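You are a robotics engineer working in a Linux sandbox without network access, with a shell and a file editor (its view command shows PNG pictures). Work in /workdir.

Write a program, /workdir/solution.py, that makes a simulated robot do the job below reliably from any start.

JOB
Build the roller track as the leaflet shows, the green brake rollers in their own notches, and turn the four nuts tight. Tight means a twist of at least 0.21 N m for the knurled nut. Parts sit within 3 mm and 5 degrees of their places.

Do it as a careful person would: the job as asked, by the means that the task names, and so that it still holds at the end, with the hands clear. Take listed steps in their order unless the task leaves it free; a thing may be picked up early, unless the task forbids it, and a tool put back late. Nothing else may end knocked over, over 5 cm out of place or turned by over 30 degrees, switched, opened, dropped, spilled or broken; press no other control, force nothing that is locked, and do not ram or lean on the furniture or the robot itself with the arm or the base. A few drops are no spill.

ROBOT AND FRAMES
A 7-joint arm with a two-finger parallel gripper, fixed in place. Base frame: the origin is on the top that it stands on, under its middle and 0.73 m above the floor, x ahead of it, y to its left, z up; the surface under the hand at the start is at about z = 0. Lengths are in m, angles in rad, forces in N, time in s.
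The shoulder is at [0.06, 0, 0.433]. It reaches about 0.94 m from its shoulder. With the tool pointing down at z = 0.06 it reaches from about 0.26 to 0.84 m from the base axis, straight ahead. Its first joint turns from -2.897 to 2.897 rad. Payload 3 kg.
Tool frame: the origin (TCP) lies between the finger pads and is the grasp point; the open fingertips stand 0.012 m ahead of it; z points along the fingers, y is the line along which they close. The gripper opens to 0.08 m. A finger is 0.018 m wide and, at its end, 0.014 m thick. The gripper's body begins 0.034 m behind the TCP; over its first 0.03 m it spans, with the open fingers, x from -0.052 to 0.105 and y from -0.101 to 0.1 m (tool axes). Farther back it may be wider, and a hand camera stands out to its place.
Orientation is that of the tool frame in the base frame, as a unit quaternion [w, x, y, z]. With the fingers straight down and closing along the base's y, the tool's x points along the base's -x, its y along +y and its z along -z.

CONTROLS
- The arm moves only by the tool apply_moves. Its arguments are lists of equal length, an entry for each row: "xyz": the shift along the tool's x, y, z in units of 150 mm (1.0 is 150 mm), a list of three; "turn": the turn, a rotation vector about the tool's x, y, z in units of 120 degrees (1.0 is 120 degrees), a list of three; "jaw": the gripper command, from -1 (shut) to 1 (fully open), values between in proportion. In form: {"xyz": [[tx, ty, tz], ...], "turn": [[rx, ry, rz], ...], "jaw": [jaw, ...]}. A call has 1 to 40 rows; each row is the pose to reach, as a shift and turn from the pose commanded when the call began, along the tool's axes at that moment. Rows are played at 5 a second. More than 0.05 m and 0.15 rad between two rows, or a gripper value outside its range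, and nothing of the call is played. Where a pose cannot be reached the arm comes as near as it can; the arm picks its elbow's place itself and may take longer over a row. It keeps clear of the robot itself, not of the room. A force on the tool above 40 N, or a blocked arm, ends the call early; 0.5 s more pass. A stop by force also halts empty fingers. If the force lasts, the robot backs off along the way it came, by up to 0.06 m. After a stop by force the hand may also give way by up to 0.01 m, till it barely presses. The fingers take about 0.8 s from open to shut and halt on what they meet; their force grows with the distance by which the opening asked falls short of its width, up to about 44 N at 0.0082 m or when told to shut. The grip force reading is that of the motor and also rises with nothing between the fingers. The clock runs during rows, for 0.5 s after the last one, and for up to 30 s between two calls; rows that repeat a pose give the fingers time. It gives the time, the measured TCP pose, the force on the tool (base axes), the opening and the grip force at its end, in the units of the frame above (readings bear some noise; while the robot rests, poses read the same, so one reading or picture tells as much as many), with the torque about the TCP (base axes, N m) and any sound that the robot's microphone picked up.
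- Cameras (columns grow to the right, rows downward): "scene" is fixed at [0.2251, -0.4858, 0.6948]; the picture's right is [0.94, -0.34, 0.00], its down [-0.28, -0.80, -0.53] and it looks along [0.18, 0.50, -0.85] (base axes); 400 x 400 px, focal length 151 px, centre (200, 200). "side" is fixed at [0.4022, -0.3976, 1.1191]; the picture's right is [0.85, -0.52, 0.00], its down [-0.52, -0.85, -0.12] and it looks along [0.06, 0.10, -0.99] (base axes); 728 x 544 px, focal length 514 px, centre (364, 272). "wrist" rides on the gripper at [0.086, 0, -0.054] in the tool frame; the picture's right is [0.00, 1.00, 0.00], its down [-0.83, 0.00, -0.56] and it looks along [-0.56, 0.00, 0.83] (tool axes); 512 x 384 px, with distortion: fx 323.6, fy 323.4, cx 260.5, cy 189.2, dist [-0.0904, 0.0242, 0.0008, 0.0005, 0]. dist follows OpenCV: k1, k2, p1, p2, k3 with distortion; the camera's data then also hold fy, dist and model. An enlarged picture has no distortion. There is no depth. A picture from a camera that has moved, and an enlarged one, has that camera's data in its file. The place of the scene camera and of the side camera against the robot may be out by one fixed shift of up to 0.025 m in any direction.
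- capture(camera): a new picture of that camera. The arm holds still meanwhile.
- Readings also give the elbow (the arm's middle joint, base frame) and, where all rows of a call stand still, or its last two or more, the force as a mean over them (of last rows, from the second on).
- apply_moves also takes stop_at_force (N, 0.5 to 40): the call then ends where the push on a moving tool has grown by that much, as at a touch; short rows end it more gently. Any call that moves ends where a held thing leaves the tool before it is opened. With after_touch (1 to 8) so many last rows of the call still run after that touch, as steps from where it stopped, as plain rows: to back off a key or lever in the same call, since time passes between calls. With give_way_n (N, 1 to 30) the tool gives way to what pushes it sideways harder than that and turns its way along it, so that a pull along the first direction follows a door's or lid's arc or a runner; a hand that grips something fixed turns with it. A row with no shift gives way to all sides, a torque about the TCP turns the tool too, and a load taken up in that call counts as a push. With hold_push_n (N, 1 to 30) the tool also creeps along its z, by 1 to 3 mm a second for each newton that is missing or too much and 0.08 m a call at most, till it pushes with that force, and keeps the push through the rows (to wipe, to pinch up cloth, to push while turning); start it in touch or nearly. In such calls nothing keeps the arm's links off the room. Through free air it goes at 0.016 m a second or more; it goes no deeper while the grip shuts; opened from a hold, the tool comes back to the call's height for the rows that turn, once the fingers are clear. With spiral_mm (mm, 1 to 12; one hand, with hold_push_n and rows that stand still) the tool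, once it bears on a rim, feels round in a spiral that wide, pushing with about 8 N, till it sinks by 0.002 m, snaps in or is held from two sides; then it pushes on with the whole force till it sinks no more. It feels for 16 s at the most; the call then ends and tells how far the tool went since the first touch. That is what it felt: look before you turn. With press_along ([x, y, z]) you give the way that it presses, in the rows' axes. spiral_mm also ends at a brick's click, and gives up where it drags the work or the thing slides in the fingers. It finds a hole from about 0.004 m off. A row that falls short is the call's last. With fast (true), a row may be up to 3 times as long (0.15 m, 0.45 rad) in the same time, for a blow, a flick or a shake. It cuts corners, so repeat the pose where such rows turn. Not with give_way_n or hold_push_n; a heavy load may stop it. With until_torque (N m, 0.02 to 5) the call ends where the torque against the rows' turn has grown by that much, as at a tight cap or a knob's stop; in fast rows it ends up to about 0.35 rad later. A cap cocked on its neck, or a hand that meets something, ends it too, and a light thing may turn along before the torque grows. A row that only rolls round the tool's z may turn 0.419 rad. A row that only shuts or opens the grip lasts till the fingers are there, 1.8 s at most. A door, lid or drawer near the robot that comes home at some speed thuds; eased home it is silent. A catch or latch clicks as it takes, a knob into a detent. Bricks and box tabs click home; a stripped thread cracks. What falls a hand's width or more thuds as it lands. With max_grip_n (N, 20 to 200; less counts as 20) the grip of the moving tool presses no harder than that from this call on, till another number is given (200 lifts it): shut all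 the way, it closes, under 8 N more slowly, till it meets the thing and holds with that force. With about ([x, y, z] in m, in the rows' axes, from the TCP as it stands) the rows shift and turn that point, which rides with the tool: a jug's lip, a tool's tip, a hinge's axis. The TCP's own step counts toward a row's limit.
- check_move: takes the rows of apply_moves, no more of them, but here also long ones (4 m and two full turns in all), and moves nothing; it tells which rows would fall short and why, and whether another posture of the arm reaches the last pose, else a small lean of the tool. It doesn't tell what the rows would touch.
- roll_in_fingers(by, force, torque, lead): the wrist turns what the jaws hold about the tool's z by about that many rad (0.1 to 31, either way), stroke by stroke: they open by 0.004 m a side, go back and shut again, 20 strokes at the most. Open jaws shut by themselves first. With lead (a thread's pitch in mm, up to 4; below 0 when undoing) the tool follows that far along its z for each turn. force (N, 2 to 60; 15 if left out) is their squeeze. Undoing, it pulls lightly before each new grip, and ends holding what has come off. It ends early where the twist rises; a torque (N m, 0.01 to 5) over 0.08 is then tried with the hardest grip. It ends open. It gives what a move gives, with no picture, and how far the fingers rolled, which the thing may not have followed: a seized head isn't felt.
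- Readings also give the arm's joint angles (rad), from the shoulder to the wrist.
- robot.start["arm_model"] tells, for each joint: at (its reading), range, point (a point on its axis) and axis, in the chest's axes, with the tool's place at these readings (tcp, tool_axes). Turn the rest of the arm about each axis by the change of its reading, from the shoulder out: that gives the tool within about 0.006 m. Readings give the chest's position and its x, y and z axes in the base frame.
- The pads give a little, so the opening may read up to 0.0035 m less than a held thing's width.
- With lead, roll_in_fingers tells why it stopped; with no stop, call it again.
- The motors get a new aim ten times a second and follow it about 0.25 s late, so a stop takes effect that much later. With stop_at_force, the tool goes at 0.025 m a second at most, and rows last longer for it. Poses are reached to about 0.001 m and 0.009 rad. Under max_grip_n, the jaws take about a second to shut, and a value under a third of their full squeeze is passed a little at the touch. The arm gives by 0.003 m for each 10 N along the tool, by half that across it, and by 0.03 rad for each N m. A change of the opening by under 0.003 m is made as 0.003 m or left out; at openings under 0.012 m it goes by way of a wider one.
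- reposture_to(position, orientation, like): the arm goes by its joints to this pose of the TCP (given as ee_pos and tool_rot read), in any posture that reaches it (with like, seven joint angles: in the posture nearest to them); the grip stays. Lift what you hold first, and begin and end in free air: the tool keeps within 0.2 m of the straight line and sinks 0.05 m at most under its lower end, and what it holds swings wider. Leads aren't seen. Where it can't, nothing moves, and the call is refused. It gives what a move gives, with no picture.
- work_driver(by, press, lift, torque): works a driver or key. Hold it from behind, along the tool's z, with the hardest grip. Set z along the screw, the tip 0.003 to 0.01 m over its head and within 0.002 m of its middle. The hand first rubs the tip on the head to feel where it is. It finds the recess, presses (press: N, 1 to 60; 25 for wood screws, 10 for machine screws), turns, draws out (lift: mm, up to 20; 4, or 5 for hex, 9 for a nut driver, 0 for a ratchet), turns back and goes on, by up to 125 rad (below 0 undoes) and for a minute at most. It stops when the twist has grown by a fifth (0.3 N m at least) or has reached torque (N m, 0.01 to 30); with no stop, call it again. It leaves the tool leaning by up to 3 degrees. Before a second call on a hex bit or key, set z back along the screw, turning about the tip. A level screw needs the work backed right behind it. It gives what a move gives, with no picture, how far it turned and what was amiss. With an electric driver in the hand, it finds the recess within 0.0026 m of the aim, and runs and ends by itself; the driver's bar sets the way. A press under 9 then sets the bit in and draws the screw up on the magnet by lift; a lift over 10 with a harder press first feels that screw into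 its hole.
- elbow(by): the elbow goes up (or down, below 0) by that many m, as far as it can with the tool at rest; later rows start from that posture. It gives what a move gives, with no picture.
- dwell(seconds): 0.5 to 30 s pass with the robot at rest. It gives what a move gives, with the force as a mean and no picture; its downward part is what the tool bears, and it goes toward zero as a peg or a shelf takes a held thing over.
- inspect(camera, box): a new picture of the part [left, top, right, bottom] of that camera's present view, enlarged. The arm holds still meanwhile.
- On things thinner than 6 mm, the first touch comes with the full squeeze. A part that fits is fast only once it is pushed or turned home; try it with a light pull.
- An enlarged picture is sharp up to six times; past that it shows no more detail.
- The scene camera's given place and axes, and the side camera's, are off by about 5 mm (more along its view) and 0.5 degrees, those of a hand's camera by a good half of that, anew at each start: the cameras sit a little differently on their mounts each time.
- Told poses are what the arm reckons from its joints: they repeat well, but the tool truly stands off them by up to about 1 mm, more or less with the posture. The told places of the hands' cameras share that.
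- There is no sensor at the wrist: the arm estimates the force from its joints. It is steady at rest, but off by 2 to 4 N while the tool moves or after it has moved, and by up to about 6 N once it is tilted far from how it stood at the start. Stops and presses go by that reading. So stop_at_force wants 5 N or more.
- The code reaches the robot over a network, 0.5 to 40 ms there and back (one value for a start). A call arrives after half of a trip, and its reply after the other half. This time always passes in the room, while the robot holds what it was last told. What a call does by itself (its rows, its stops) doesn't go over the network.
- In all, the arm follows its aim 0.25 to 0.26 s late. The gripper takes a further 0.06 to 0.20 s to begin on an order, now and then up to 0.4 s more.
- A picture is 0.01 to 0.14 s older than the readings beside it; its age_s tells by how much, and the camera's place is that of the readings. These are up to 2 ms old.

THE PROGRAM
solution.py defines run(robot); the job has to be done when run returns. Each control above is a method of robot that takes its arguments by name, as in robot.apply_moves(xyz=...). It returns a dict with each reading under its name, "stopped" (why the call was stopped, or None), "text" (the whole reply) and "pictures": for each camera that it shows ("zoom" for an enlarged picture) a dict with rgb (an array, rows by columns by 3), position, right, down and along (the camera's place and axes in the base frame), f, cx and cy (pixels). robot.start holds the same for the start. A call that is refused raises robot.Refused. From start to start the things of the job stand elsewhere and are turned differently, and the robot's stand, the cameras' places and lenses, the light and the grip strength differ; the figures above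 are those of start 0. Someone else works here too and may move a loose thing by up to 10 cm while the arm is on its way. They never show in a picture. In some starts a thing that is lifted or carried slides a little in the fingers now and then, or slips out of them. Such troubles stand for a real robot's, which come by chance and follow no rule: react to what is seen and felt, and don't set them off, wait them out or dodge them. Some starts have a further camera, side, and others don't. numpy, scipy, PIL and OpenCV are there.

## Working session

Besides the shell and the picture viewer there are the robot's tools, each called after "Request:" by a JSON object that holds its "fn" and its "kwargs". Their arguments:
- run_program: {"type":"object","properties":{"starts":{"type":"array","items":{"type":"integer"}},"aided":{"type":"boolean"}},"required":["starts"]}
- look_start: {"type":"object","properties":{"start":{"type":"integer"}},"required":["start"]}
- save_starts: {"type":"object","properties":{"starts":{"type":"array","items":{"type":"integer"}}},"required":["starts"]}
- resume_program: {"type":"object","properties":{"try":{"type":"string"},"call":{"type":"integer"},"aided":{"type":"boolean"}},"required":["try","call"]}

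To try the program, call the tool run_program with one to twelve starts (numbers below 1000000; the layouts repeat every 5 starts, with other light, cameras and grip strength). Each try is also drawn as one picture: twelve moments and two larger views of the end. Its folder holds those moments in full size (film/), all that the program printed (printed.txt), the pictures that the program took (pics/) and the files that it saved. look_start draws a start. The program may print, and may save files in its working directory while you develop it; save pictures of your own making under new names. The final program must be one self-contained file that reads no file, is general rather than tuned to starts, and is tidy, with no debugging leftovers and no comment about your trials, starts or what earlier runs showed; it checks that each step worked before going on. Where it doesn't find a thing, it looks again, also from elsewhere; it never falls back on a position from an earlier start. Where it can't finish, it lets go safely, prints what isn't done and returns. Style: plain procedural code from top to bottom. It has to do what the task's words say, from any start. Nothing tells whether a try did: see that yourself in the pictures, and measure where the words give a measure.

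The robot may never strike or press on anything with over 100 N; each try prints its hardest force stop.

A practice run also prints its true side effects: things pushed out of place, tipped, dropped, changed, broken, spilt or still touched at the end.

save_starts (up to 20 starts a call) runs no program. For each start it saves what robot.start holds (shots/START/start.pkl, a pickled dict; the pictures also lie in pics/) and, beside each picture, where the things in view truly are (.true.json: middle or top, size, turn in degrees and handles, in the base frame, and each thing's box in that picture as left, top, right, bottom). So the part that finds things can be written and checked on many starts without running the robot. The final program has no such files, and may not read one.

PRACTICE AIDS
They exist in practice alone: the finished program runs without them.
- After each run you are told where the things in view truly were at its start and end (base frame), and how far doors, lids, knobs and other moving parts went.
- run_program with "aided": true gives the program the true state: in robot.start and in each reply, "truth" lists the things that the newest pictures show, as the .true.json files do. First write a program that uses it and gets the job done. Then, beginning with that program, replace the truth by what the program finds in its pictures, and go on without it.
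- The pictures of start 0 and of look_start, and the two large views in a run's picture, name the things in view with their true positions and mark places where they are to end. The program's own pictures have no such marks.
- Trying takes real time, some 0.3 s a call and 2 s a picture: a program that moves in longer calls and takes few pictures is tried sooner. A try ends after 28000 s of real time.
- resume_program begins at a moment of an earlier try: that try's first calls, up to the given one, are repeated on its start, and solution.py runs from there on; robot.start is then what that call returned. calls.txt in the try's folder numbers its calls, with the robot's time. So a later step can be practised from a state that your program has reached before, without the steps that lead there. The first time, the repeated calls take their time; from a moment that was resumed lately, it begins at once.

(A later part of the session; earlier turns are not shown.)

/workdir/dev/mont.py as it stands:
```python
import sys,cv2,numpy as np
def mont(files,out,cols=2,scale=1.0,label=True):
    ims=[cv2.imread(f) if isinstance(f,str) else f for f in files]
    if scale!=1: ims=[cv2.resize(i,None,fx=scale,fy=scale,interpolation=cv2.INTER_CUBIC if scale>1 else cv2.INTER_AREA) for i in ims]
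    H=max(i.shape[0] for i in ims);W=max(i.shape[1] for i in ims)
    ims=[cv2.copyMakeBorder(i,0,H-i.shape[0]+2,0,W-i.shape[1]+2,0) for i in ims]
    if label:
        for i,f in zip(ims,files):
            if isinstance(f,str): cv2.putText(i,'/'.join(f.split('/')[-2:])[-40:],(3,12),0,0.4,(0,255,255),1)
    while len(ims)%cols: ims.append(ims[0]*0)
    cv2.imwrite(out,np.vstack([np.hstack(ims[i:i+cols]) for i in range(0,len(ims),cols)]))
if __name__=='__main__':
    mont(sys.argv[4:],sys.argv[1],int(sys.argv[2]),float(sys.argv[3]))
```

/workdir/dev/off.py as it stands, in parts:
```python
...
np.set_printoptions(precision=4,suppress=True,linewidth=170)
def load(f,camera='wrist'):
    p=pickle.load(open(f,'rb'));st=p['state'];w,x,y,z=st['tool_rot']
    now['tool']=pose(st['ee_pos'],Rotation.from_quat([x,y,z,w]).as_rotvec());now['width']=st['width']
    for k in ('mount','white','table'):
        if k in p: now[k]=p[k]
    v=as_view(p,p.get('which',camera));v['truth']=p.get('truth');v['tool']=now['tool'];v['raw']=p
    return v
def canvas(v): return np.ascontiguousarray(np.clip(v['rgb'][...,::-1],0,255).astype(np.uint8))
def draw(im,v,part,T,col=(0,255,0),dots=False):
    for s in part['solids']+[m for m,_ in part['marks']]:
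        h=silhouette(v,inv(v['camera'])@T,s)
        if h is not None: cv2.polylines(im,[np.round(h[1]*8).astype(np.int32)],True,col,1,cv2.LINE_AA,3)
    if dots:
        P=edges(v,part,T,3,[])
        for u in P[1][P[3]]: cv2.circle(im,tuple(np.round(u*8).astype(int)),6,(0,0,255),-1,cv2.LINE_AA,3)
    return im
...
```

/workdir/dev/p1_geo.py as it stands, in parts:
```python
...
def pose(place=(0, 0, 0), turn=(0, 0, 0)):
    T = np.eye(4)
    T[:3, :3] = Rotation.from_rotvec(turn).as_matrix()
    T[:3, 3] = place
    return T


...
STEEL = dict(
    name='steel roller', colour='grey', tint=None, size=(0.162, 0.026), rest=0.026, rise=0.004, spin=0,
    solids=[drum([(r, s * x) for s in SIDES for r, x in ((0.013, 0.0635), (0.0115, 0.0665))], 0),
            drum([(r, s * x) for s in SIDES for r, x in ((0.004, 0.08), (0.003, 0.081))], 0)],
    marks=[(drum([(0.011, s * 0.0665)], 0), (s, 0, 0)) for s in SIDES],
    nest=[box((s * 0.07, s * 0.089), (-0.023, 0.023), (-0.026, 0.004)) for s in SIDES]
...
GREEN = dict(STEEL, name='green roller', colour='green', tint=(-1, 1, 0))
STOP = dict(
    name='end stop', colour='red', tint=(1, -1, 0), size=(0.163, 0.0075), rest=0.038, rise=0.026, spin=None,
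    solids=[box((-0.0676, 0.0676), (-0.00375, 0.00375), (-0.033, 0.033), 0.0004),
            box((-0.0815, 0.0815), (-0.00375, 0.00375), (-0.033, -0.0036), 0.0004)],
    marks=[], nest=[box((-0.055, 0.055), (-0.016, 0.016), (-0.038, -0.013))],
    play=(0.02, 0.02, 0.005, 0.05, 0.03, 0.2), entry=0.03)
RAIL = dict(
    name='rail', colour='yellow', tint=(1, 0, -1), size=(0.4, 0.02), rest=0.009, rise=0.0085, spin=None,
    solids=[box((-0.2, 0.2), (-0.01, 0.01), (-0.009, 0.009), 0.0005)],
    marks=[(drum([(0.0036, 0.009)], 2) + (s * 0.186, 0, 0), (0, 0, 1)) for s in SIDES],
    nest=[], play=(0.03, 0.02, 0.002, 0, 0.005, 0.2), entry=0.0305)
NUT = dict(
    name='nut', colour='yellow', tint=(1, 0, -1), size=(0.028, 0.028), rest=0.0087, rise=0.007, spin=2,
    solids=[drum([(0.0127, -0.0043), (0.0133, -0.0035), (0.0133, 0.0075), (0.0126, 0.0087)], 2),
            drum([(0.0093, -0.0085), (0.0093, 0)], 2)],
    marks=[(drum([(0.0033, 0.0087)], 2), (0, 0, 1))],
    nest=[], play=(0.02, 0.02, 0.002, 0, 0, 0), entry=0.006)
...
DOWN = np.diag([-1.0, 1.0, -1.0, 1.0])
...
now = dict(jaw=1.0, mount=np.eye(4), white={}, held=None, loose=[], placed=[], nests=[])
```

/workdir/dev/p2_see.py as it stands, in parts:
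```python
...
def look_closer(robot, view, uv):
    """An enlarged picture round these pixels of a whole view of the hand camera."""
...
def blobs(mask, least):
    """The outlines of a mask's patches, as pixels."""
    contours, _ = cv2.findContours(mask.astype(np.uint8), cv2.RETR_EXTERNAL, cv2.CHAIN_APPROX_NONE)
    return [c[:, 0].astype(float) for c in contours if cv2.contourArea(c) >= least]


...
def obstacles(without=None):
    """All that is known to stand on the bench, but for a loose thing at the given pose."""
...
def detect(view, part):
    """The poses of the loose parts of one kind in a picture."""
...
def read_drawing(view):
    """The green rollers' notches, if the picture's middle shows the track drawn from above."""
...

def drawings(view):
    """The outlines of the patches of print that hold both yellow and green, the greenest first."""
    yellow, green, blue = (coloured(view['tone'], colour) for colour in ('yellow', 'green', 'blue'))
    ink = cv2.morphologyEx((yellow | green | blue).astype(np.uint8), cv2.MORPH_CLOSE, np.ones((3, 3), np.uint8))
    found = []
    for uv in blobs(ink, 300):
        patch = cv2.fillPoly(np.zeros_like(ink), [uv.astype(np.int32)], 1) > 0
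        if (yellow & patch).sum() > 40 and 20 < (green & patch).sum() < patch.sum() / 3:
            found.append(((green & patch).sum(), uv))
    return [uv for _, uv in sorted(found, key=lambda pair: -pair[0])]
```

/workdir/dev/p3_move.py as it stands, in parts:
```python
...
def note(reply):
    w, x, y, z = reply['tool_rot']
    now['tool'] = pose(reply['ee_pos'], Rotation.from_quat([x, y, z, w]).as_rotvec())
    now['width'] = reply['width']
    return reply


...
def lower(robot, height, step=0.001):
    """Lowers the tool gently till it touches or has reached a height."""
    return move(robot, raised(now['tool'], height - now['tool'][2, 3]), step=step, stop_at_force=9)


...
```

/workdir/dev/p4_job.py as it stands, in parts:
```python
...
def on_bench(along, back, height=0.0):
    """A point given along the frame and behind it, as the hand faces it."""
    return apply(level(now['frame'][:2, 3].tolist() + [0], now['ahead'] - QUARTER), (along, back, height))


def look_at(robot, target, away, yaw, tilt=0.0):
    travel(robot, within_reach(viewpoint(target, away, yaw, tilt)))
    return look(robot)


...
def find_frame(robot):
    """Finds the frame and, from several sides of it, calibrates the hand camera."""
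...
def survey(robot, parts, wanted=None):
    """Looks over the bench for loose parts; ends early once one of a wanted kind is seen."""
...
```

View /workdir/v/a.png

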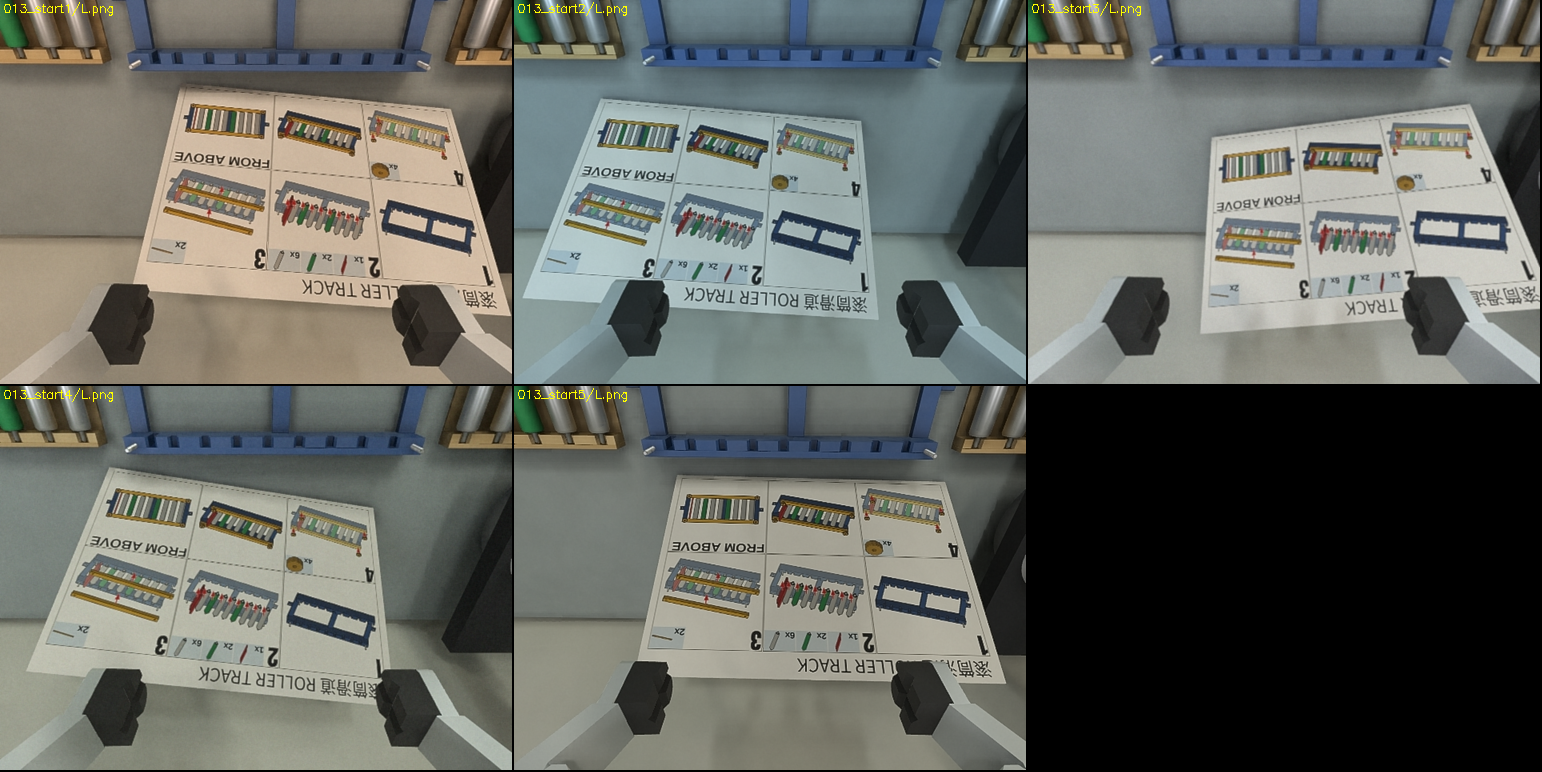

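```bash
cd /workdir; cat > dev/dbg.py <<'EOF'


# ================================================================ DEV ONLY
import pickle, base64, time, traceback
np.set_printoptions(precision=4, suppress=True, linewidth=170)
PARTS = {p['name']: p for p in (STEEL, GREEN, STOP, RAIL, NUT)}
D = dict(n=0, calls=0, clock=0, truth={}, log=open('log.txt', 'w'), depth=0, t0=time.time())
def desc(T): return None if T is None else np.r_[T[:3,3]*1e3,np.degrees(Rotation.from_matrix(T[:3,:3]).as_euler('ZYX'))].round(1).tolist()
def log(*a): print(f"[{D['calls']:4d} {D['clock']:6.1f}]", ' ' * D['depth'], *a, file=D['log'], flush=True)
def freeze(o):
    if isinstance(o, dict):
        if 'solids' in o: return ('PART', o['name'])
        return {k: freeze(v) for k, v in o.items()}
    if isinstance(o, (list, tuple)): return type(o)(freeze(v) for v in o)
    return o
def thaw(o):
    if isinstance(o, tuple) and len(o) == 2 and isinstance(o[0], str) and o[0] == 'PART': return PARTS[o[1]]
    if isinstance(o, dict): return {k: thaw(v) for k, v in o.items()}
    if isinstance(o, (list, tuple)): return type(o)(thaw(v) for v in o)
    return o
def brief(o):
    if isinstance(o, np.ndarray): return str(desc(o)) if o.shape == (4, 4) else str(o.round(4).tolist()) if o.size < 8 else 'arr'
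    if isinstance(o, dict): return o['name'] if 'solids' in o else f"view{o.get('n')}" if 'tone' in o else 'dict'
    if isinstance(o, (list, tuple)): return '(' + ', '.join(brief(v) for v in o[:8]) + ')'
    if isinstance(o, (float, np.floating)): return f'{o:.4g}'
    return '' if isinstance(o, Spy) else str(o)
class Spy:
    def __init__(s, robot): s.r = robot; s.start = robot.start; s.Refused = robot.Refused
    def __getattr__(s, name):
        def call(**kw):
            r = getattr(s.r, name)(**kw); D['calls'] += 1; D['clock'] = r.get('clock', D['clock']); D['reply'] = r
            if r.get('truth') is not None: D['truth'] = r['truth']
            if name in ('apply_moves', 'roll_in_fingers', 'reposture_to', 'dwell'):
                opts = {k: v for k, v in kw.items() if k not in ('xyz', 'turn', 'jaw')}
                snd = [l for l in r['text'].split('\n') if 'sound' in l.lower() or 'heard' in l.lower()]
                w, x, y, z = r['tool_rot']; T = pose(r['ee_pos'], Rotation.from_quat([x, y, z, w]).as_rotvec())
                log('.', name[:5], len(kw.get('xyz', [])), opts or '', desc(T @ DOWN), 'w', r['width'], 'F', r['ft_force'], r['stopped'] or '', r.get('fingers rolled', ''), *snd)
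            return r
        return call
_as_view = as_view
def as_view(shot, camera):
    v = _as_view(shot, camera); D['n'] += 1; v['n'] = D['n']
    T = now['tool']; x, y, z, w = Rotation.from_matrix(T[:3, :3]).as_quat()
    pickle.dump(dict(shot, state=dict(ee_pos=T[:3, 3], tool_rot=[w, x, y, z], width=now['width']), truth=D['truth'], which=camera, now=freeze(now)), open(f"v{D['n']:03d}.pkl", 'wb'))
    log('view', D['n'], camera)
    return v
def trace(name):
    f = globals().get(name)
    if f is None: return
    def g(*a, **k):
        loud = name not in QUIET
        if name == 'install': pickle.dump(freeze(now), open(f"s{D['calls']:04d}.state", 'wb'))
        if loud: log(name, brief(a))
        D['depth'] += 1
        try: r = f(*a, **k)
        finally: D['depth'] -= 1
        if name == 'take_stock': log('stock', brief(a), [(p['name'][:5], [int(round(v)) for v in desc(T)[:4]]) for p, T in now['loose'] if p in a[1]] if False else '; '.join(f"{p['name'][:5]} {[int(round(v)) for v in desc(T)[:4]]}" for p, T in now['loose'] if any(p is q for q in a[1])))
        elif name == 'fit':
            if D.get('stack', [''])[-1] != 'detect': log('fit', brief(a[:3]), '->', brief(r))
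        else: log('<-', name, brief(r))
        if name in SHOW and not (r is True): print(f"{D['calls']} {name} {brief(a)[:60]} -> {brief(r)[:80]}")
        return r
    def h(*a, **k):
        st = D.setdefault('stack', [''])
        if name == 'fit': return g(*a, **k)
        st.append(name)
        try: return g(*a, **k)
        finally: st.pop()
    globals()[name] = h
QUIET = ('fit', 'take_stock', 'detect', 'calibrate', 'see_held', 'settle', 'read_drawing', 'choose_grip')
SHOW = ('find_frame', 'read_leaflet', 'install', 'pick', 'insert', 'tighten', 'sits_right')
for _n in 'find_frame read_leaflet read_drawing calibrate survey locate pick choose_grip insert feel_in put_back sits_right tighten install fit take_stock detect see_held regrasp shift_out'.split(): trace(_n)
_run = run
def run(robot):
    spy = Spy(robot)
    try:
        if 'trial' in globals(): trial(spy)
        else: _run(spy)
    except Exception:
        traceback.print_exc(file=D['log']); print(traceback.format_exc()[-600:])
    print('clock', D['clock'], 'calls', D['calls'], 'views', D['n'], 'real', round(time.time() - D['t0']))
    D['log'].flush()
def begin(robot):
    note(robot.start); now['shapes'] = dict(wrist=(384, 512), scene=(400, 400))
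    if 'STATE' in globals():
        now.update(thaw(pickle.loads(base64.b64decode(STATE)))); note(robot.start)
EOF
cat > build.sh <<'EOF'
#!/bin/bash
# build.sh [dbg [trial.py [statefile]]]
cd /workdir
cat dev/p1_geo.py dev/p2_see.py dev/p3_move.py dev/p4_job.py > solution.py
if [ "$1" = dbg ]; then cat dev/dbg.py >> solution.py
  [ -n "$2" ] && cat "$2" >> solution.py
  [ -n "$3" ] && echo "STATE = '$(base64 -w0 $3)'" >> solution.py
fi
python3 -m pyflakes solution.py 2>/dev/null | head; python3 -c "import ast;ast.parse(open('solution.py').read())"
EOF
chmod +x build.sh
python3 - <<'EOF'
import re
s=open('/workdir/dev/p2_see.py').read()
i=s.index('def drawings(view)')
s=s[:i]+'''def ink(view):
    """The pixels that are clearly coloured, with the gaps between near ones closed."""
    tone = view['tone']
    strong = (np.ptp(tone, axis=2) > 0.38).astype(np.uint8)
    size = int(view['f'] / 80) | 1
    return cv2.morphologyEx(strong, cv2.MORPH_CLOSE, np.ones((size, size), np.uint8))


def drawings(view):
    """The outlines of the patches of print that may show the track, the most nearly oblong first."""
    found = []
    for uv in blobs(ink(view), 600):
        hull = cv2.convexHull(uv.astype(np.float32))
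        short, long = sorted(cv2.minAreaRect(hull)[1])
        if 1.5 < long / short < 4 and long < 200:
            found.append((cv2.contourArea(hull) / (short * long), uv))
    return [uv for _, uv in sorted(found, key=lambda pair: -pair[0])]
'''
open('/workdir/dev/p2_see.py','w').write(s)
s=open('/workdir/dev/off.py').read()
s=s.replace("""    for k in ('mount','white','table'):
        if k in p: now[k]=p[k]
""","""    if 'now' in p: now.update(thaw(p['now']))
""").replace("def load(","""PARTS={p['name']:p for p in (STEEL,GREEN,STOP,RAIL,NUT)}
def thaw(o):
    if isinstance(o, tuple) and len(o) == 2 and isinstance(o[0], str) and o[0] == 'PART': return PARTS[o[1]]
    if isinstance(o, dict): return {k: thaw(v) for k, v in o.items()}
    if isinstance(o, (list, tuple)): return type(o)(thaw(v) for v in o)
    return o
def load(""")
open('/workdir/dev/off.py','w').write(s)
EOF
cd dev; cat > o7.py <<'EOF'
from off import *
cal=pickle.load(open('cal.pkl','rb'));out=[]
for s in range(1,6):
    F,now['mount'],now['white']=cal[s]
    v=load(f'/workdir/runs/013_start{s}/L.pkl');im=canvas(v);im[ink(v)>0]=(255,0,255)
    for k,uv in enumerate(drawings(v)):
        c=(uv.min(0)+uv.max(0))/2;cv2.putText(im,str(k),tuple(c.astype(int)),0,.8,(0,255,0),2)
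    out.append(im)
mont(out,'../v/a.png',3)
EOF
python3 o7.py
```

```text
(no output)
```

View /workdir/v/a.png

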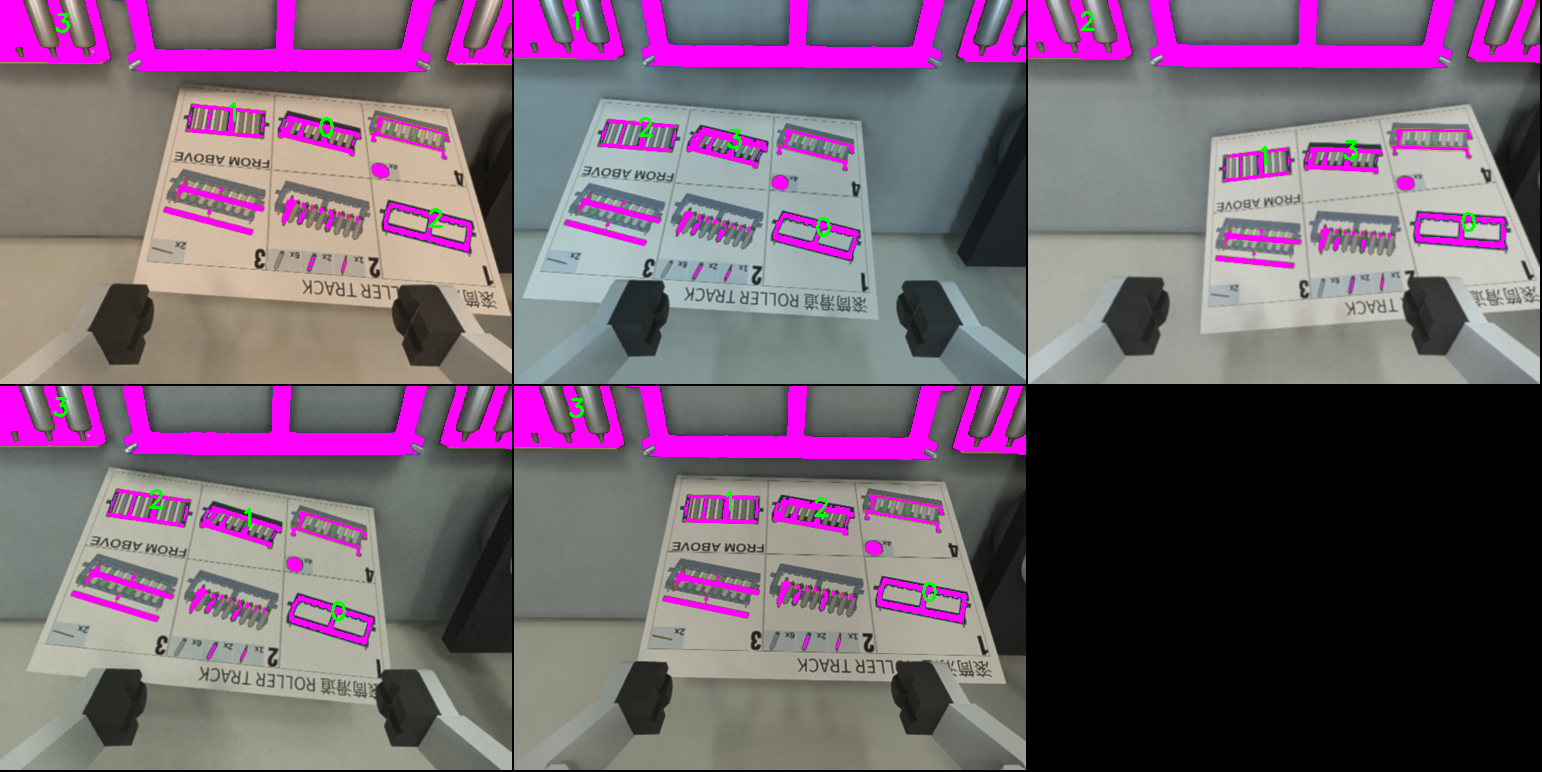

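```bash
cd /workdir; python3 - <<'EOF'
s=open('/workdir/dev/p2_see.py').read()
s=s.replace("> 0.38).astype","> 0.33).astype")
open('/workdir/dev/p2_see.py','w').write(s)
EOF
cat > dev/t_a.py <<'EOF'
def trial(robot):
    begin(robot)
    find_frame(robot); print(desc(now['frame']), desc(now['mount']))
    view = look_at(robot, on_bench(0, .23, 0.12), .42, now['ahead'])
    for uv in drawings(view)[:4]:
        print(read_drawing(look_closer(robot, view, uv)), end=' ')
    survey(robot, [STEEL, GREEN, STOP, RAIL, NUT])
    from collections import Counter
    print(dict(Counter(p['name'] for p, T in now['loose'])))
EOF
./build.sh dbg dev/t_a.py
```

```text
(no output)
```

Request:
{"fn": "run_program", "kwargs": {"starts": [6,7,8,9,10], "aided": true}}

```text
start 6: the program ran to its end; ended at 37 s after 22 calls; force stops 0; side effects: none; picture: runs/014_start6/film.png
truly, at the start (base frame, m): steel roller middle [0.213, -0.208, 0.026], turned 0.0 degrees; steel roller middle [0.783, -0.208, 0.026], turned 0.0 degrees; steel roller middle [0.121, -0.208, 0.026], turned 0.0 degrees; green brake roller middle [0.829, -0.208, 0.026], turned 0.0 degrees; steel roller middle [0.737, -0.208, 0.026], turned 0.0 degrees; steel roller middle [0.075, -0.208, 0.026], turned 0.0 degrees; green brake roller middle [0.875, -0.208, 0.026], turned 0.0 degrees; steel roller middle [0.167, -0.208, 0.026], turned 0.0 degrees; end stop middle [-0.045, -0.25, 0.038], turned 0.0 degrees; guide rail middle [0.377, -0.415, 0.009], turned 1.0 degrees; guide rail middle [0.644, -0.357, 0.009], turned 5.0 degrees; knurled nut middle [0.155, -0.348, 0.009], turned -115.0 degrees; knurled nut middle [0.067, -0.37, 0.009], turned -63.0 degrees; knurled nut middle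 [0.021, -0.286, 0.009], turned -83.0 degrees; knurled nut middle [-0.002, -0.151, 0.009], turned -66.0 degrees; track leaflet middle [0.419, 0.027, 0.133], turned -5.0 degrees
truly, at the end (base frame, m): steel roller middle [0.213, -0.208, 0.026], turned 0.0 degrees; steel roller middle [0.783, -0.208, 0.026], turned 0.0 degrees; steel roller middle [0.121, -0.208, 0.026], turned 0.0 degrees; green brake roller middle [0.829, -0.208, 0.026], turned 0.0 degrees; steel roller middle [0.737, -0.208, 0.026], turned 0.0 degrees; steel roller middle [0.075, -0.208, 0.026], turned 0.0 degrees; green brake roller middle [0.875, -0.208, 0.026], turned 0.0 degrees; steel roller middle [0.167, -0.208, 0.026], turned 0.0 degrees; end stop middle [-0.045, -0.25, 0.038], turned 0.0 degrees; guide rail middle [0.377, -0.415, 0.009], turned 1.0 degrees; guide rail middle [0.644, -0.357, 0.009], turned 5.0 degrees; knurled nut middle [0.155, -0.348, 0.009], turned -115.0 degrees; knurled nut middle [0.067, -0.37, 0.009], turned -63.0 degrees; knurled nut middle [0.021, -0.286, 0.009], turned -83.0 degrees; knurled nut middle [-0.002, -0.151, 0.009], turned -66.0 degrees
[475.2, -205.3, 0.0, -0.1, 0.0, 0.0] [-1.1, -0.7, 2.7, 0.2, -0.1, -0.1]
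None [1, 4] None {'steel roller': 8, 'green roller': 2, 'rail': 2, 'end stop': 1, 'nut': 4}
clock 36.5 calls 22 views 13 real 53

start 7: the program ran to its end; ended at 45 s after 31 calls; force stops 0; side effects: none; picture: runs/014_start7/film.png
truly, at the start (base frame, m): steel roller middle [0.213, -0.208, 0.026], turned 0.0 degrees; steel roller middle [0.783, -0.208, 0.026], turned 0.0 degrees; steel roller middle [0.121, -0.208, 0.026], turned 0.0 degrees; green brake roller middle [0.829, -0.208, 0.026], turned 0.0 degrees; steel roller middle [0.737, -0.208, 0.026], turned 0.0 degrees; steel roller middle [0.075, -0.208, 0.026], turned 0.0 degrees; green brake roller middle [0.875, -0.208, 0.026], turned 0.0 degrees; steel roller middle [0.167, -0.208, 0.026], turned 0.0 degrees; end stop middle [-0.045, -0.25, 0.038], turned 0.0 degrees; guide rail middle [0.256, -0.392, 0.009], turned 13.0 degrees; guide rail middle [0.726, -0.342, 0.009], turned -2.0 degrees; knurled nut middle [0.018, -0.32, 0.009], turned -85.0 degrees; knurled nut middle [0.015, -0.374, 0.009], turned -110.0 degrees; knurled nut middle [0.015, -0.255, 0.009], turned -73.0 degrees; knurled nut middle [0.011, -0.156, 0.009], turned -111.0 degrees
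truly, at the end (base frame, m): steel roller middle [0.213, -0.208, 0.026], turned 0.0 degrees; steel roller middle [0.783, -0.208, 0.026], turned 0.0 degrees; steel roller middle [0.121, -0.208, 0.026], turned 0.0 degrees; green brake roller middle [0.829, -0.208, 0.026], turned 0.0 degrees; steel roller middle [0.737, -0.208, 0.026], turned 0.0 degrees; steel roller middle [0.075, -0.208, 0.026], turned 0.0 degrees; green brake roller middle [0.875, -0.208, 0.026], turned 0.0 degrees; steel roller middle [0.167, -0.208, 0.026], turned 0.0 degrees; end stop middle [-0.045, -0.25, 0.038], turned 0.0 degrees; guide rail middle [0.256, -0.392, 0.009], turned 13.0 degrees; guide rail middle [0.726, -0.342, 0.009], turned -2.0 degrees; knurled nut middle [0.018, -0.32, 0.009], turned -85.0 degrees; knurled nut middle [0.015, -0.374, 0.009], turned -110.0 degrees; knurled nut middle [0.015, -0.255, 0.009], turned -73.0 degrees; knurled nut middle [0.011, -0.156, 0.009], turned -111.0 degrees
[475.2, -205.4, 0.0, -0.0, 0.0, 0.0] [-2.1, 0.7, 4.4, 0.0, -0.0, -0.2]
None None [1, 4] {'steel roller': 6, 'rail': 2, 'end stop': 1, 'nut': 4}
clock 44.8 calls 31 views 13 real 58

start 8: the program ran to its end; ended at 34 s after 22 calls; force stops 0; side effects: none; picture: runs/014_start8/film.png
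truly, at the start (base frame, m): steel roller middle [0.213, -0.208, 0.026], turned 0.0 degrees; steel roller middle [0.783, -0.208, 0.026], turned 0.0 degrees; steel roller middle [0.121, -0.208, 0.026], turned 0.0 degrees; green brake roller middle [0.829, -0.208, 0.026], turned 0.0 degrees; steel roller middle [0.737, -0.208, 0.026], turned 0.0 degrees; steel roller middle [0.075, -0.208, 0.026], turned 0.0 degrees; green brake roller middle [0.875, -0.208, 0.026], turned 0.0 degrees; steel roller middle [0.167, -0.208, 0.026], turned 0.0 degrees; end stop middle [-0.045, -0.25, 0.038], turned 0.0 degrees; guide rail middle [0.254, -0.381, 0.009], turned 9.0 degrees; guide rail middle [0.689, -0.389, 0.009], turned 13.0 degrees; knurled nut middle [0.02, -0.406, 0.009], turned -85.0 degrees; knurled nut middle [-0.005, -0.29, 0.009], turned -92.0 degrees; knurled nut middle [0.023, -0.207, 0.009], turned -111.0 degrees; knurled nut middle [0.009, -0.142, 0.009], turned -52.0 degrees; track leaflet middle [0.399, 0.074, 0.133], turned 8.0 degrees
truly, at the end (base frame, m): steel roller middle [0.213, -0.208, 0.026], turned 0.0 degrees; steel roller middle [0.783, -0.208, 0.026], turned 0.0 degrees; steel roller middle [0.121, -0.208, 0.026], turned 0.0 degrees; green brake roller middle [0.829, -0.208, 0.026], turned 0.0 degrees; steel roller middle [0.737, -0.208, 0.026], turned 0.0 degrees; steel roller middle [0.075, -0.208, 0.026], turned 0.0 degrees; green brake roller middle [0.875, -0.208, 0.026], turned 0.0 degrees; steel roller middle [0.167, -0.208, 0.026], turned 0.0 degrees; end stop middle [-0.045, -0.25, 0.038], turned 0.0 degrees; guide rail middle [0.254, -0.381, 0.009], turned 9.0 degrees; guide rail middle [0.689, -0.389, 0.009], turned 13.0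 degrees; knurled nut middle [0.02, -0.406, 0.009], turned -85.0 degrees; knurled nut middle [-0.005, -0.29, 0.009], turned -92.0 degrees; knurled nut middle [0.023, -0.207, 0.009], turned -111.0 degrees; knurled nut middle [0.009, -0.142, 0.009], turned -52.0 degrees
[475.1, -206.1, 0.0, -0.1, 0.0, 0.0] [1.0, 0.8, -0.8, 0.4, 0.0, -0.3]
None [1, 4] None {'steel roller': 6, 'green roller': 2, 'rail': 2, 'end stop': 1, 'nut': 4}
clock 33.6 calls 22 views 13 real 40

start 9: the program ran to its end; ended at 36 s after 22 calls; force stops 0; side effects: none; picture: runs/014_start9/film.png
truly, at the start (base frame, m): steel roller middle [0.213, -0.208, 0.026], turned 0.0 degrees; steel roller middle [0.783, -0.208, 0.026], turned 0.0 degrees; steel roller middle [0.121, -0.208, 0.026], turned 0.0 degrees; green brake roller middle [0.829, -0.208, 0.026], turned 0.0 degrees; steel roller middle [0.737, -0.208, 0.026], turned 0.0 degrees; steel roller middle [0.075, -0.208, 0.026], turned 0.0 degrees; green brake roller middle [0.875, -0.208, 0.026], turned 0.0 degrees; steel roller middle [0.167, -0.208, 0.026], turned 0.0 degrees; end stop middle [-0.045, -0.25, 0.038], turned 0.0 degrees; guide rail middle [0.321, -0.403, 0.009], turned 2.0 degrees; guide rail middle [0.726, -0.335, 0.009], turned 4.0 degrees; knurled nut middle [0.011, -0.324, 0.009], turned -121.0 degrees; knurled nut middle [0.101, -0.341, 0.009], turned -99.0 degrees; knurled nut middle [0.024, -0.266, 0.009], turned -79.0 degrees; knurled nut middle [0.008, -0.17, 0.009], turned -89.0 degrees; track leaflet middle [0.53, 0.041, 0.133], turned -9.0 degrees
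truly, at the end (base frame, m): steel roller middle [0.213, -0.208, 0.026], turned 0.0 degrees; steel roller middle [0.783, -0.208, 0.026], turned 0.0 degrees; steel roller middle [0.121, -0.208, 0.026], turned 0.0 degrees; green brake roller middle [0.829, -0.208, 0.026], turned 0.0 degrees; steel roller middle [0.737, -0.208, 0.026], turned 0.0 degrees; steel roller middle [0.075, -0.208, 0.026], turned 0.0 degrees; green brake roller middle [0.875, -0.208, 0.026], turned 0.0 degrees; steel roller middle [0.167, -0.208, 0.026], turned 0.0 degrees; end stop middle [-0.045, -0.25, 0.038], turned 0.0 degrees; guide rail middle [0.321, -0.403, 0.009], turned 2.0 degrees; guide rail middle [0.726, -0.335, 0.009], turned 4.0 degrees; knurled nut middle [0.011, -0.324, 0.009], turned -121.0 degrees; knurled nut middle [0.101, -0.341, 0.009], turned -99.0 degrees; knurled nut middle [0.024, -0.266, 0.009], turned -79.0 degrees; knurled nut middle [0.008, -0.17, 0.009], turned -89.0 degrees
[474.8, -205.0, 0.0, -0.1, 0.0, 0.0] [-1.4, -1.3, 1.3, 0.0, 0.3, 0.2]
None [1, 4] None {'green roller': 2, 'rail': 2, 'steel roller': 6, 'end stop': 1, 'nut': 4}
clock 36.1 calls 22 views 13 real 50

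start 10: the program ran to its end; ended at 36 s after 22 calls; force stops 0; side effects: none; picture: runs/014_start10/film.png
truly, at the start (base frame, m): steel roller middle [0.213, -0.208, 0.026], turned 0.0 degrees; steel roller middle [0.783, -0.208, 0.026], turned 0.0 degrees; steel roller middle [0.121, -0.208, 0.026], turned 0.0 degrees; green brake roller middle [0.829, -0.208, 0.026], turned 0.0 degrees; steel roller middle [0.737, -0.208, 0.026], turned 0.0 degrees; steel roller middle [0.075, -0.208, 0.026], turned 0.0 degrees; green brake roller middle [0.875, -0.208, 0.026], turned 0.0 degrees; steel roller middle [0.167, -0.208, 0.026], turned 0.0 degrees; end stop middle [-0.045, -0.25, 0.038], turned 0.0 degrees; guide rail middle [0.331, -0.405, 0.009], turned 6.0 degrees; guide rail middle [0.638, -0.342, 0.009], turned -1.0 degrees; knurled nut middle [-0.02, -0.379, 0.009], turned -91.0 degrees; knurled nut middle [0.08, -0.353, 0.009], turned -57.0 degrees; knurled nut middle [0.024, -0.289, 0.009], turned -117.0 degrees; knurled nut middle [0.006, -0.226, 0.009], turned -89.0 degrees; track leaflet middle [0.439, 0.022, 0.133], turned -1.0 degrees
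truly, at the end (base frame, m): steel roller middle [0.213, -0.208, 0.026], turned 0.0 degrees; steel roller middle [0.783, -0.208, 0.026], turned 0.0 degrees; steel roller middle [0.121, -0.208, 0.026], turned 0.0 degrees; green brake roller middle [0.829, -0.208, 0.026], turned 0.0 degrees; steel roller middle [0.737, -0.208, 0.026], turned 0.0 degrees; steel roller middle [0.075, -0.208, 0.026], turned 0.0 degrees; green brake roller middle [0.875, -0.208, 0.026], turned 0.0 degrees; steel roller middle [0.167, -0.208, 0.026], turned 0.0 degrees; end stop middle [-0.045, -0.25, 0.038], turned 0.0 degrees; guide rail middle [0.331, -0.405, 0.009], turned 6.0 degrees; guide rail middle [0.638, -0.342, 0.009], turned -1.0 degrees; knurled nut middle [-0.02, -0.379, 0.009], turned -91.0 degrees; knurled nut middle [0.08, -0.353, 0.009], turned -57.0 degrees; knurled nut middle [0.024, -0.289, 0.009], turned -117.0 degrees; knurled nut middle [0.006, -0.226, 0.009], turned -89.0 degrees
[475.9, -205.3, 0.0, 0.1, 0.0, 0.0] [-2.0, -3.6, -0.3, -0.2, -0.1, -0.6]
None [1, 4] None {'green roller': 1, 'rail': 2, 'steel roller': 6, 'end stop': 1, 'nut': 4}
clock 36.0 calls 22 views 13 real 50
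```

```bash
cd /workdir/dev; cat > show.py <<'EOF'
"""show.py out cols scale run:view[,view] ... : draws logged views with the known things"""
from off import *
out=[]
for a in sys.argv[4:]:
    r,ns=a.split(':');d=glob.glob(f'/workdir/runs/{r}*')[0] if not r.startswith('/') else r
    for n in ns.split(','):
        plain=n.endswith('p');n=int(n.rstrip('p'))
        v=load(f'{d}/v{n:03d}.pkl');im=canvas(v)
        try: nx=thaw(pickle.load(open(f'{d}/v{n+1:03d}.pkl','rb'))['now'])
        except FileNotFoundError: nx=now
        if not plain:
            for p,T in nx['loose']: draw(im,v,p,T,(0,255,0) if p is not GREEN else (255,255,0))
            for p,T in now['placed']: draw(im,v,p,T,(255,0,255))
            if now['held']: draw(im,v,now['held']['part'],v['tool']@(nx['held'] or now['held'])['pose'],(0,0,255))
        cv2.putText(im,f'{r}:{n}',(3,12),0,.45,(0,255,255),1);out.append(im)
mont(out,'/workdir/v/'+sys.argv[1],int(sys.argv[2]),float(sys.argv[3]))
EOF
python3 show.py a.png 3 0.9 014_start6:9p 014_start7:10p 014_start8:9p 014_start9:9p 014_start10:9p 014_start10:10p
```

```text
(no output)
```

View /workdir/v/a.png

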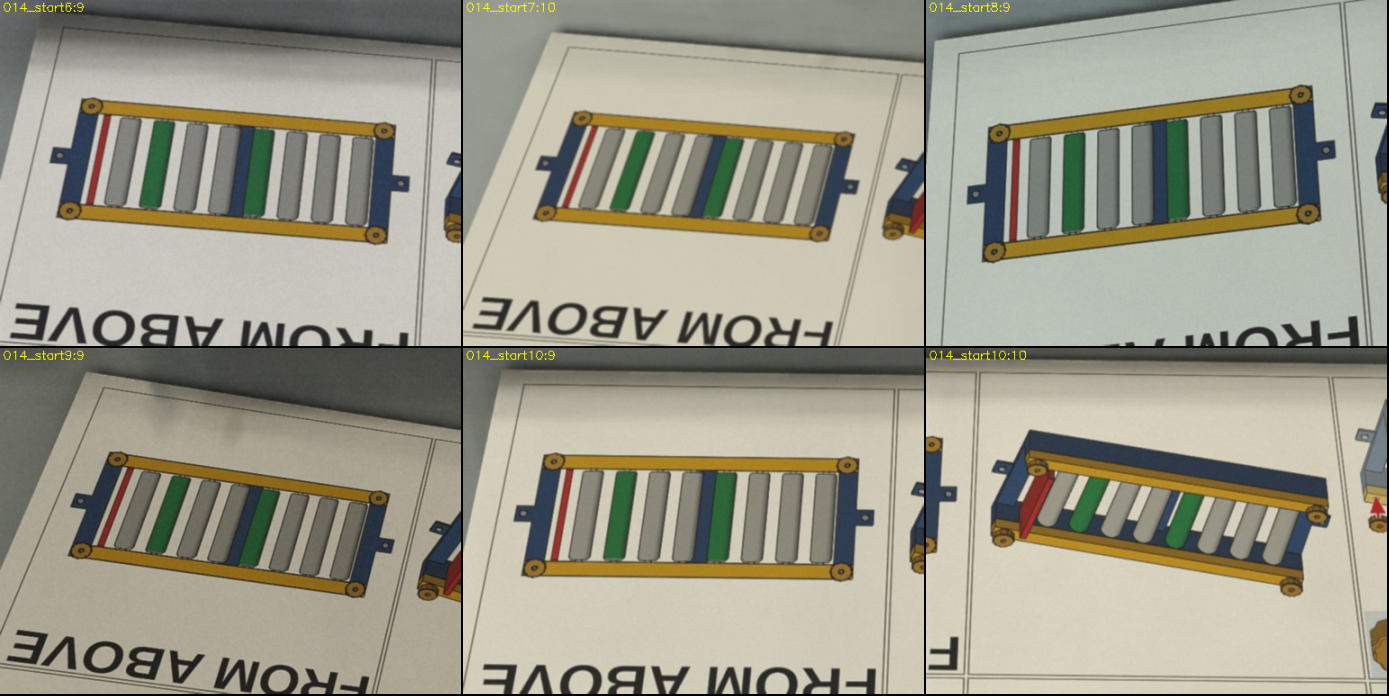

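```bash
cd /workdir/dev; cat > o3.py <<'EOF'
"""o3.py run:view,... : reruns detection on logged views and compares with the truth"""
from off import *
NAMES={'steel roller':'steel roller','green roller':'green brake roller','end stop':'end stop','rail':'guide rail','nut':'knurled nut'}
out=[]
parts=[PARTS[k] for k in PARTS if k[0] in sys.argv[1]]
for a in sys.argv[2:]:
    r,ns=a.split(':');d=glob.glob(f'/workdir/runs/{r}*')[0]
    for n in ns.split(','):
        v=load(f'{d}/v{int(n):03d}.pkl');im=canvas(v);msg=[];t=time.time()
        for p in parts:
            tr=[np.array(x['centre']) for x in v['truth'] if x['name']==NAMES[p['name']]]
            for T in detect(v,p):
                draw(im,v,p,T,(0,255,0));e=min((T[:3,3]-c for c in tr),key=norm) if tr else np.ones(3)
                ag=fit([v],p,T,p['play'],obstacles(T),0.002)[1]
                msg.append(f"{p['name'][0]}{'!' if norm(e)>.02 else ''}{(e*1e3).round().astype(int).tolist()}{ag:.2f}")
        print(r,n,f'{time.time()-t:.1f}s',' '.join(msg).replace(', ',','))
        cv2.putText(im,f'{r}:{n}',(3,12),0,.45,(0,255,255),1);out.append(im)
mont(out,'/workdir/v/a.png',3)
EOF
python3 o3.py sgern 014_start6:11,12,13 014_start7:11,12,13 014_start10:11,12,13; grep -v '\. apply' ../runs/014_start7/log.txt | cut -c1-220 | head -40
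```

```text
014_start6 11 2.5s s[1,1,1]0.79 s[-1,1,1]0.81 g[1,-1,2]0.83 g[1,0,2]0.79 r[18,1,0]0.68
014_start6 12 2.8s s![157,116,2]0.89 s![-158,110,2]0.79 s![-53,4,3]0.86 s![53,4,3]0.86 r[0,0,0]0.99 r[0,-1,0]0.91 n[0,0,0]0.98
014_start6 13 3.1s s[0,0,1]0.73 s[0,0,1]0.76 s[0,0,1]0.64 e[-3,2,0]0.69 n[0,0,0]1.00 n[0,1,0]1.00 n[0,1,0]0.93 n[0,1,0]0.73
014_start7 11 2.5s s[0,1,2]0.83 g[0,0,2]0.59 g[0,-1,1]0.73 r[0,0,0]1.00
014_start7 12 2.4s s[-1,-7,2]0.91 r[-18,1,0]0.75
014_start7 13 1.8s s[0,0,1]0.82 s[0,0,2]0.72 s[0,0,2]0.66 s[-2,-1,3]0.71 e[-3,2,0]0.64 r[-17,-4,0]0.66 n[-1,0,0]0.89 n[-1,0,0]0.76 n[0,0,0]0.83 n[-1,1,0]0.86
014_start10 11 1.7s s[1,1,1]0.96 s[-1,1,2]0.88 g[1,1,2]0.77 g[1,1,1]0.77 r[18,0,0]0.72
014_start10 12 1.6s s![55,3,3]0.68 s![161,118,2]0.66 s![-164,144,2]0.68 r[1,0,0]1.00 r[1,0,0]1.00
014_start10 13 2.9s s[0,-1,1]0.71 s[0,-1,1]0.76 s[0,-1,1]0.69 e[-3,0,0]0.66 n[1,-1,0]1.00 n[0,-1,0]0.98 n[0,-1,0]0.91 n[1,-1,0]0.70
[   0    0.0]  find_frame ()
[   1    0.0]   view 1 scene
[   3    4.2]   view 2 wrist
[   3    4.2]   fit ((view2), frame, [471.8, -203.6, 0.0, 180.0, 0.0, 0.0]) -> ([472.9, -208.3, 4.4, 180.0, 0.0, 0.0], 0.8506)
[   5    9.5]   view 3 wrist
[   7   11.9]   view 4 wrist
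[   9   15.5]   view 5 wrist
[  11   17.6]   view 6 wrist
[  11   17.6]   <- calibrate ([475.4, -205.6, 0.0, 180.0, 0.0, 0.0], 0.7492)
[  11   17.6]   <- calibrate ([475.2, -205.4, 0.0, -0.0, 0.0, 0.0], 0.8939)
[  11   17.6]   <- calibrate ([475.2, -205.4, 0.0, -0.0, 0.0, 0.0], 0.8944)
[  11   17.6]  <- find_frame True
[  13   21.8]  view 7 wrist
[  14   21.8]  view 8 wrist
[  14   21.8]  <- read_drawing None
[  15   21.8]  view 9 wrist
[  15   21.8]  <- read_drawing None
[  16   21.8]  view 10 wrist
[  16   21.8]  <- read_drawing (1, 4)
[  16   21.8]  survey (, (steel roller, green roller, end stop, rail, nut))
[  18   25.4]   view 11 wrist
[  18   25.4]    <- detect ([783.3, -206.7, 27.8, 89.8, -0.2, 0.0])
[  18   25.4]    <- detect ([875.2, -208.0, 27.6, 89.8, -0.1, 0.0], [829.0, -208.8, 27.5, 89.8, -0.1, 0.0])
[  18   25.4]    <- detect ()
[  18   25.4]    <- detect ([725.9, -342.3, 9.1, 177.9, -0.0, 0.0])
[  18   25.4]    <- detect ()
[  18   25.4]   stock (view11, (steel roller, green roller, end stop, rail, nut)) steel [783, -207, 28, 90]; green [875, -208, 28, 90]; green [829, -209, 28, 90]; rail [726, -342, 9, 178]
[  25   35.3]   view 12 wrist
[  25   35.3]    <- detect ([736.0, -215.3, 27.5, 89.4, 0.0, -0.0])
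[  25   35.3]    <- detect ()
[  25   35.3]    <- detect ()
[  25   35.3]    <- detect ([708.5, -341.4, 9.0, 177.8, -0.0, 0.0])
[  25   35.3]    <- detect ()
[  25   35.3]   stock (view12, (steel roller, green roller, end stop, rail, nut)) steel [783, -207, 28, 90]; rail [726, -342, 9, 178]; steel [736, -215, 28, 89]
[  31   44.8]   view 13 wrist
[  31   44.8]    <- detect ([121.0, -208.1, 26.9, 90.2, -0.1, -0.0], [167.2, -207.8, 28.0, 90.4, -0.4, -0.0], [213.0, -207.7, 27.9, 90.4, -0.5, -0.0], [72.6, -208.6, 29.5, 90.5, -0.4, -0.0])
[  31   44.8]    <- detect ()
[  31   44.8]    <- detect ([-47.8, -248.3, 37.9, 90.3, -0.0, 4.4])
[  31   44.8]    <- detect ([239.0, -396.1, 9.0, 13.2, 0.0, 0.0])
[  31   44.8]    <- detect ([14.3, -373.9, 8.7, 137.2, 0.0, 0.0], [14.3, -254.5, 8.7, 118.5, 0.0, 0.0], [11.1, -155.8, 8.7, 94.0, 0.0, 0.0], [17.5, -319.3, 8.7, 136.4, 0.0, 0.0])
```

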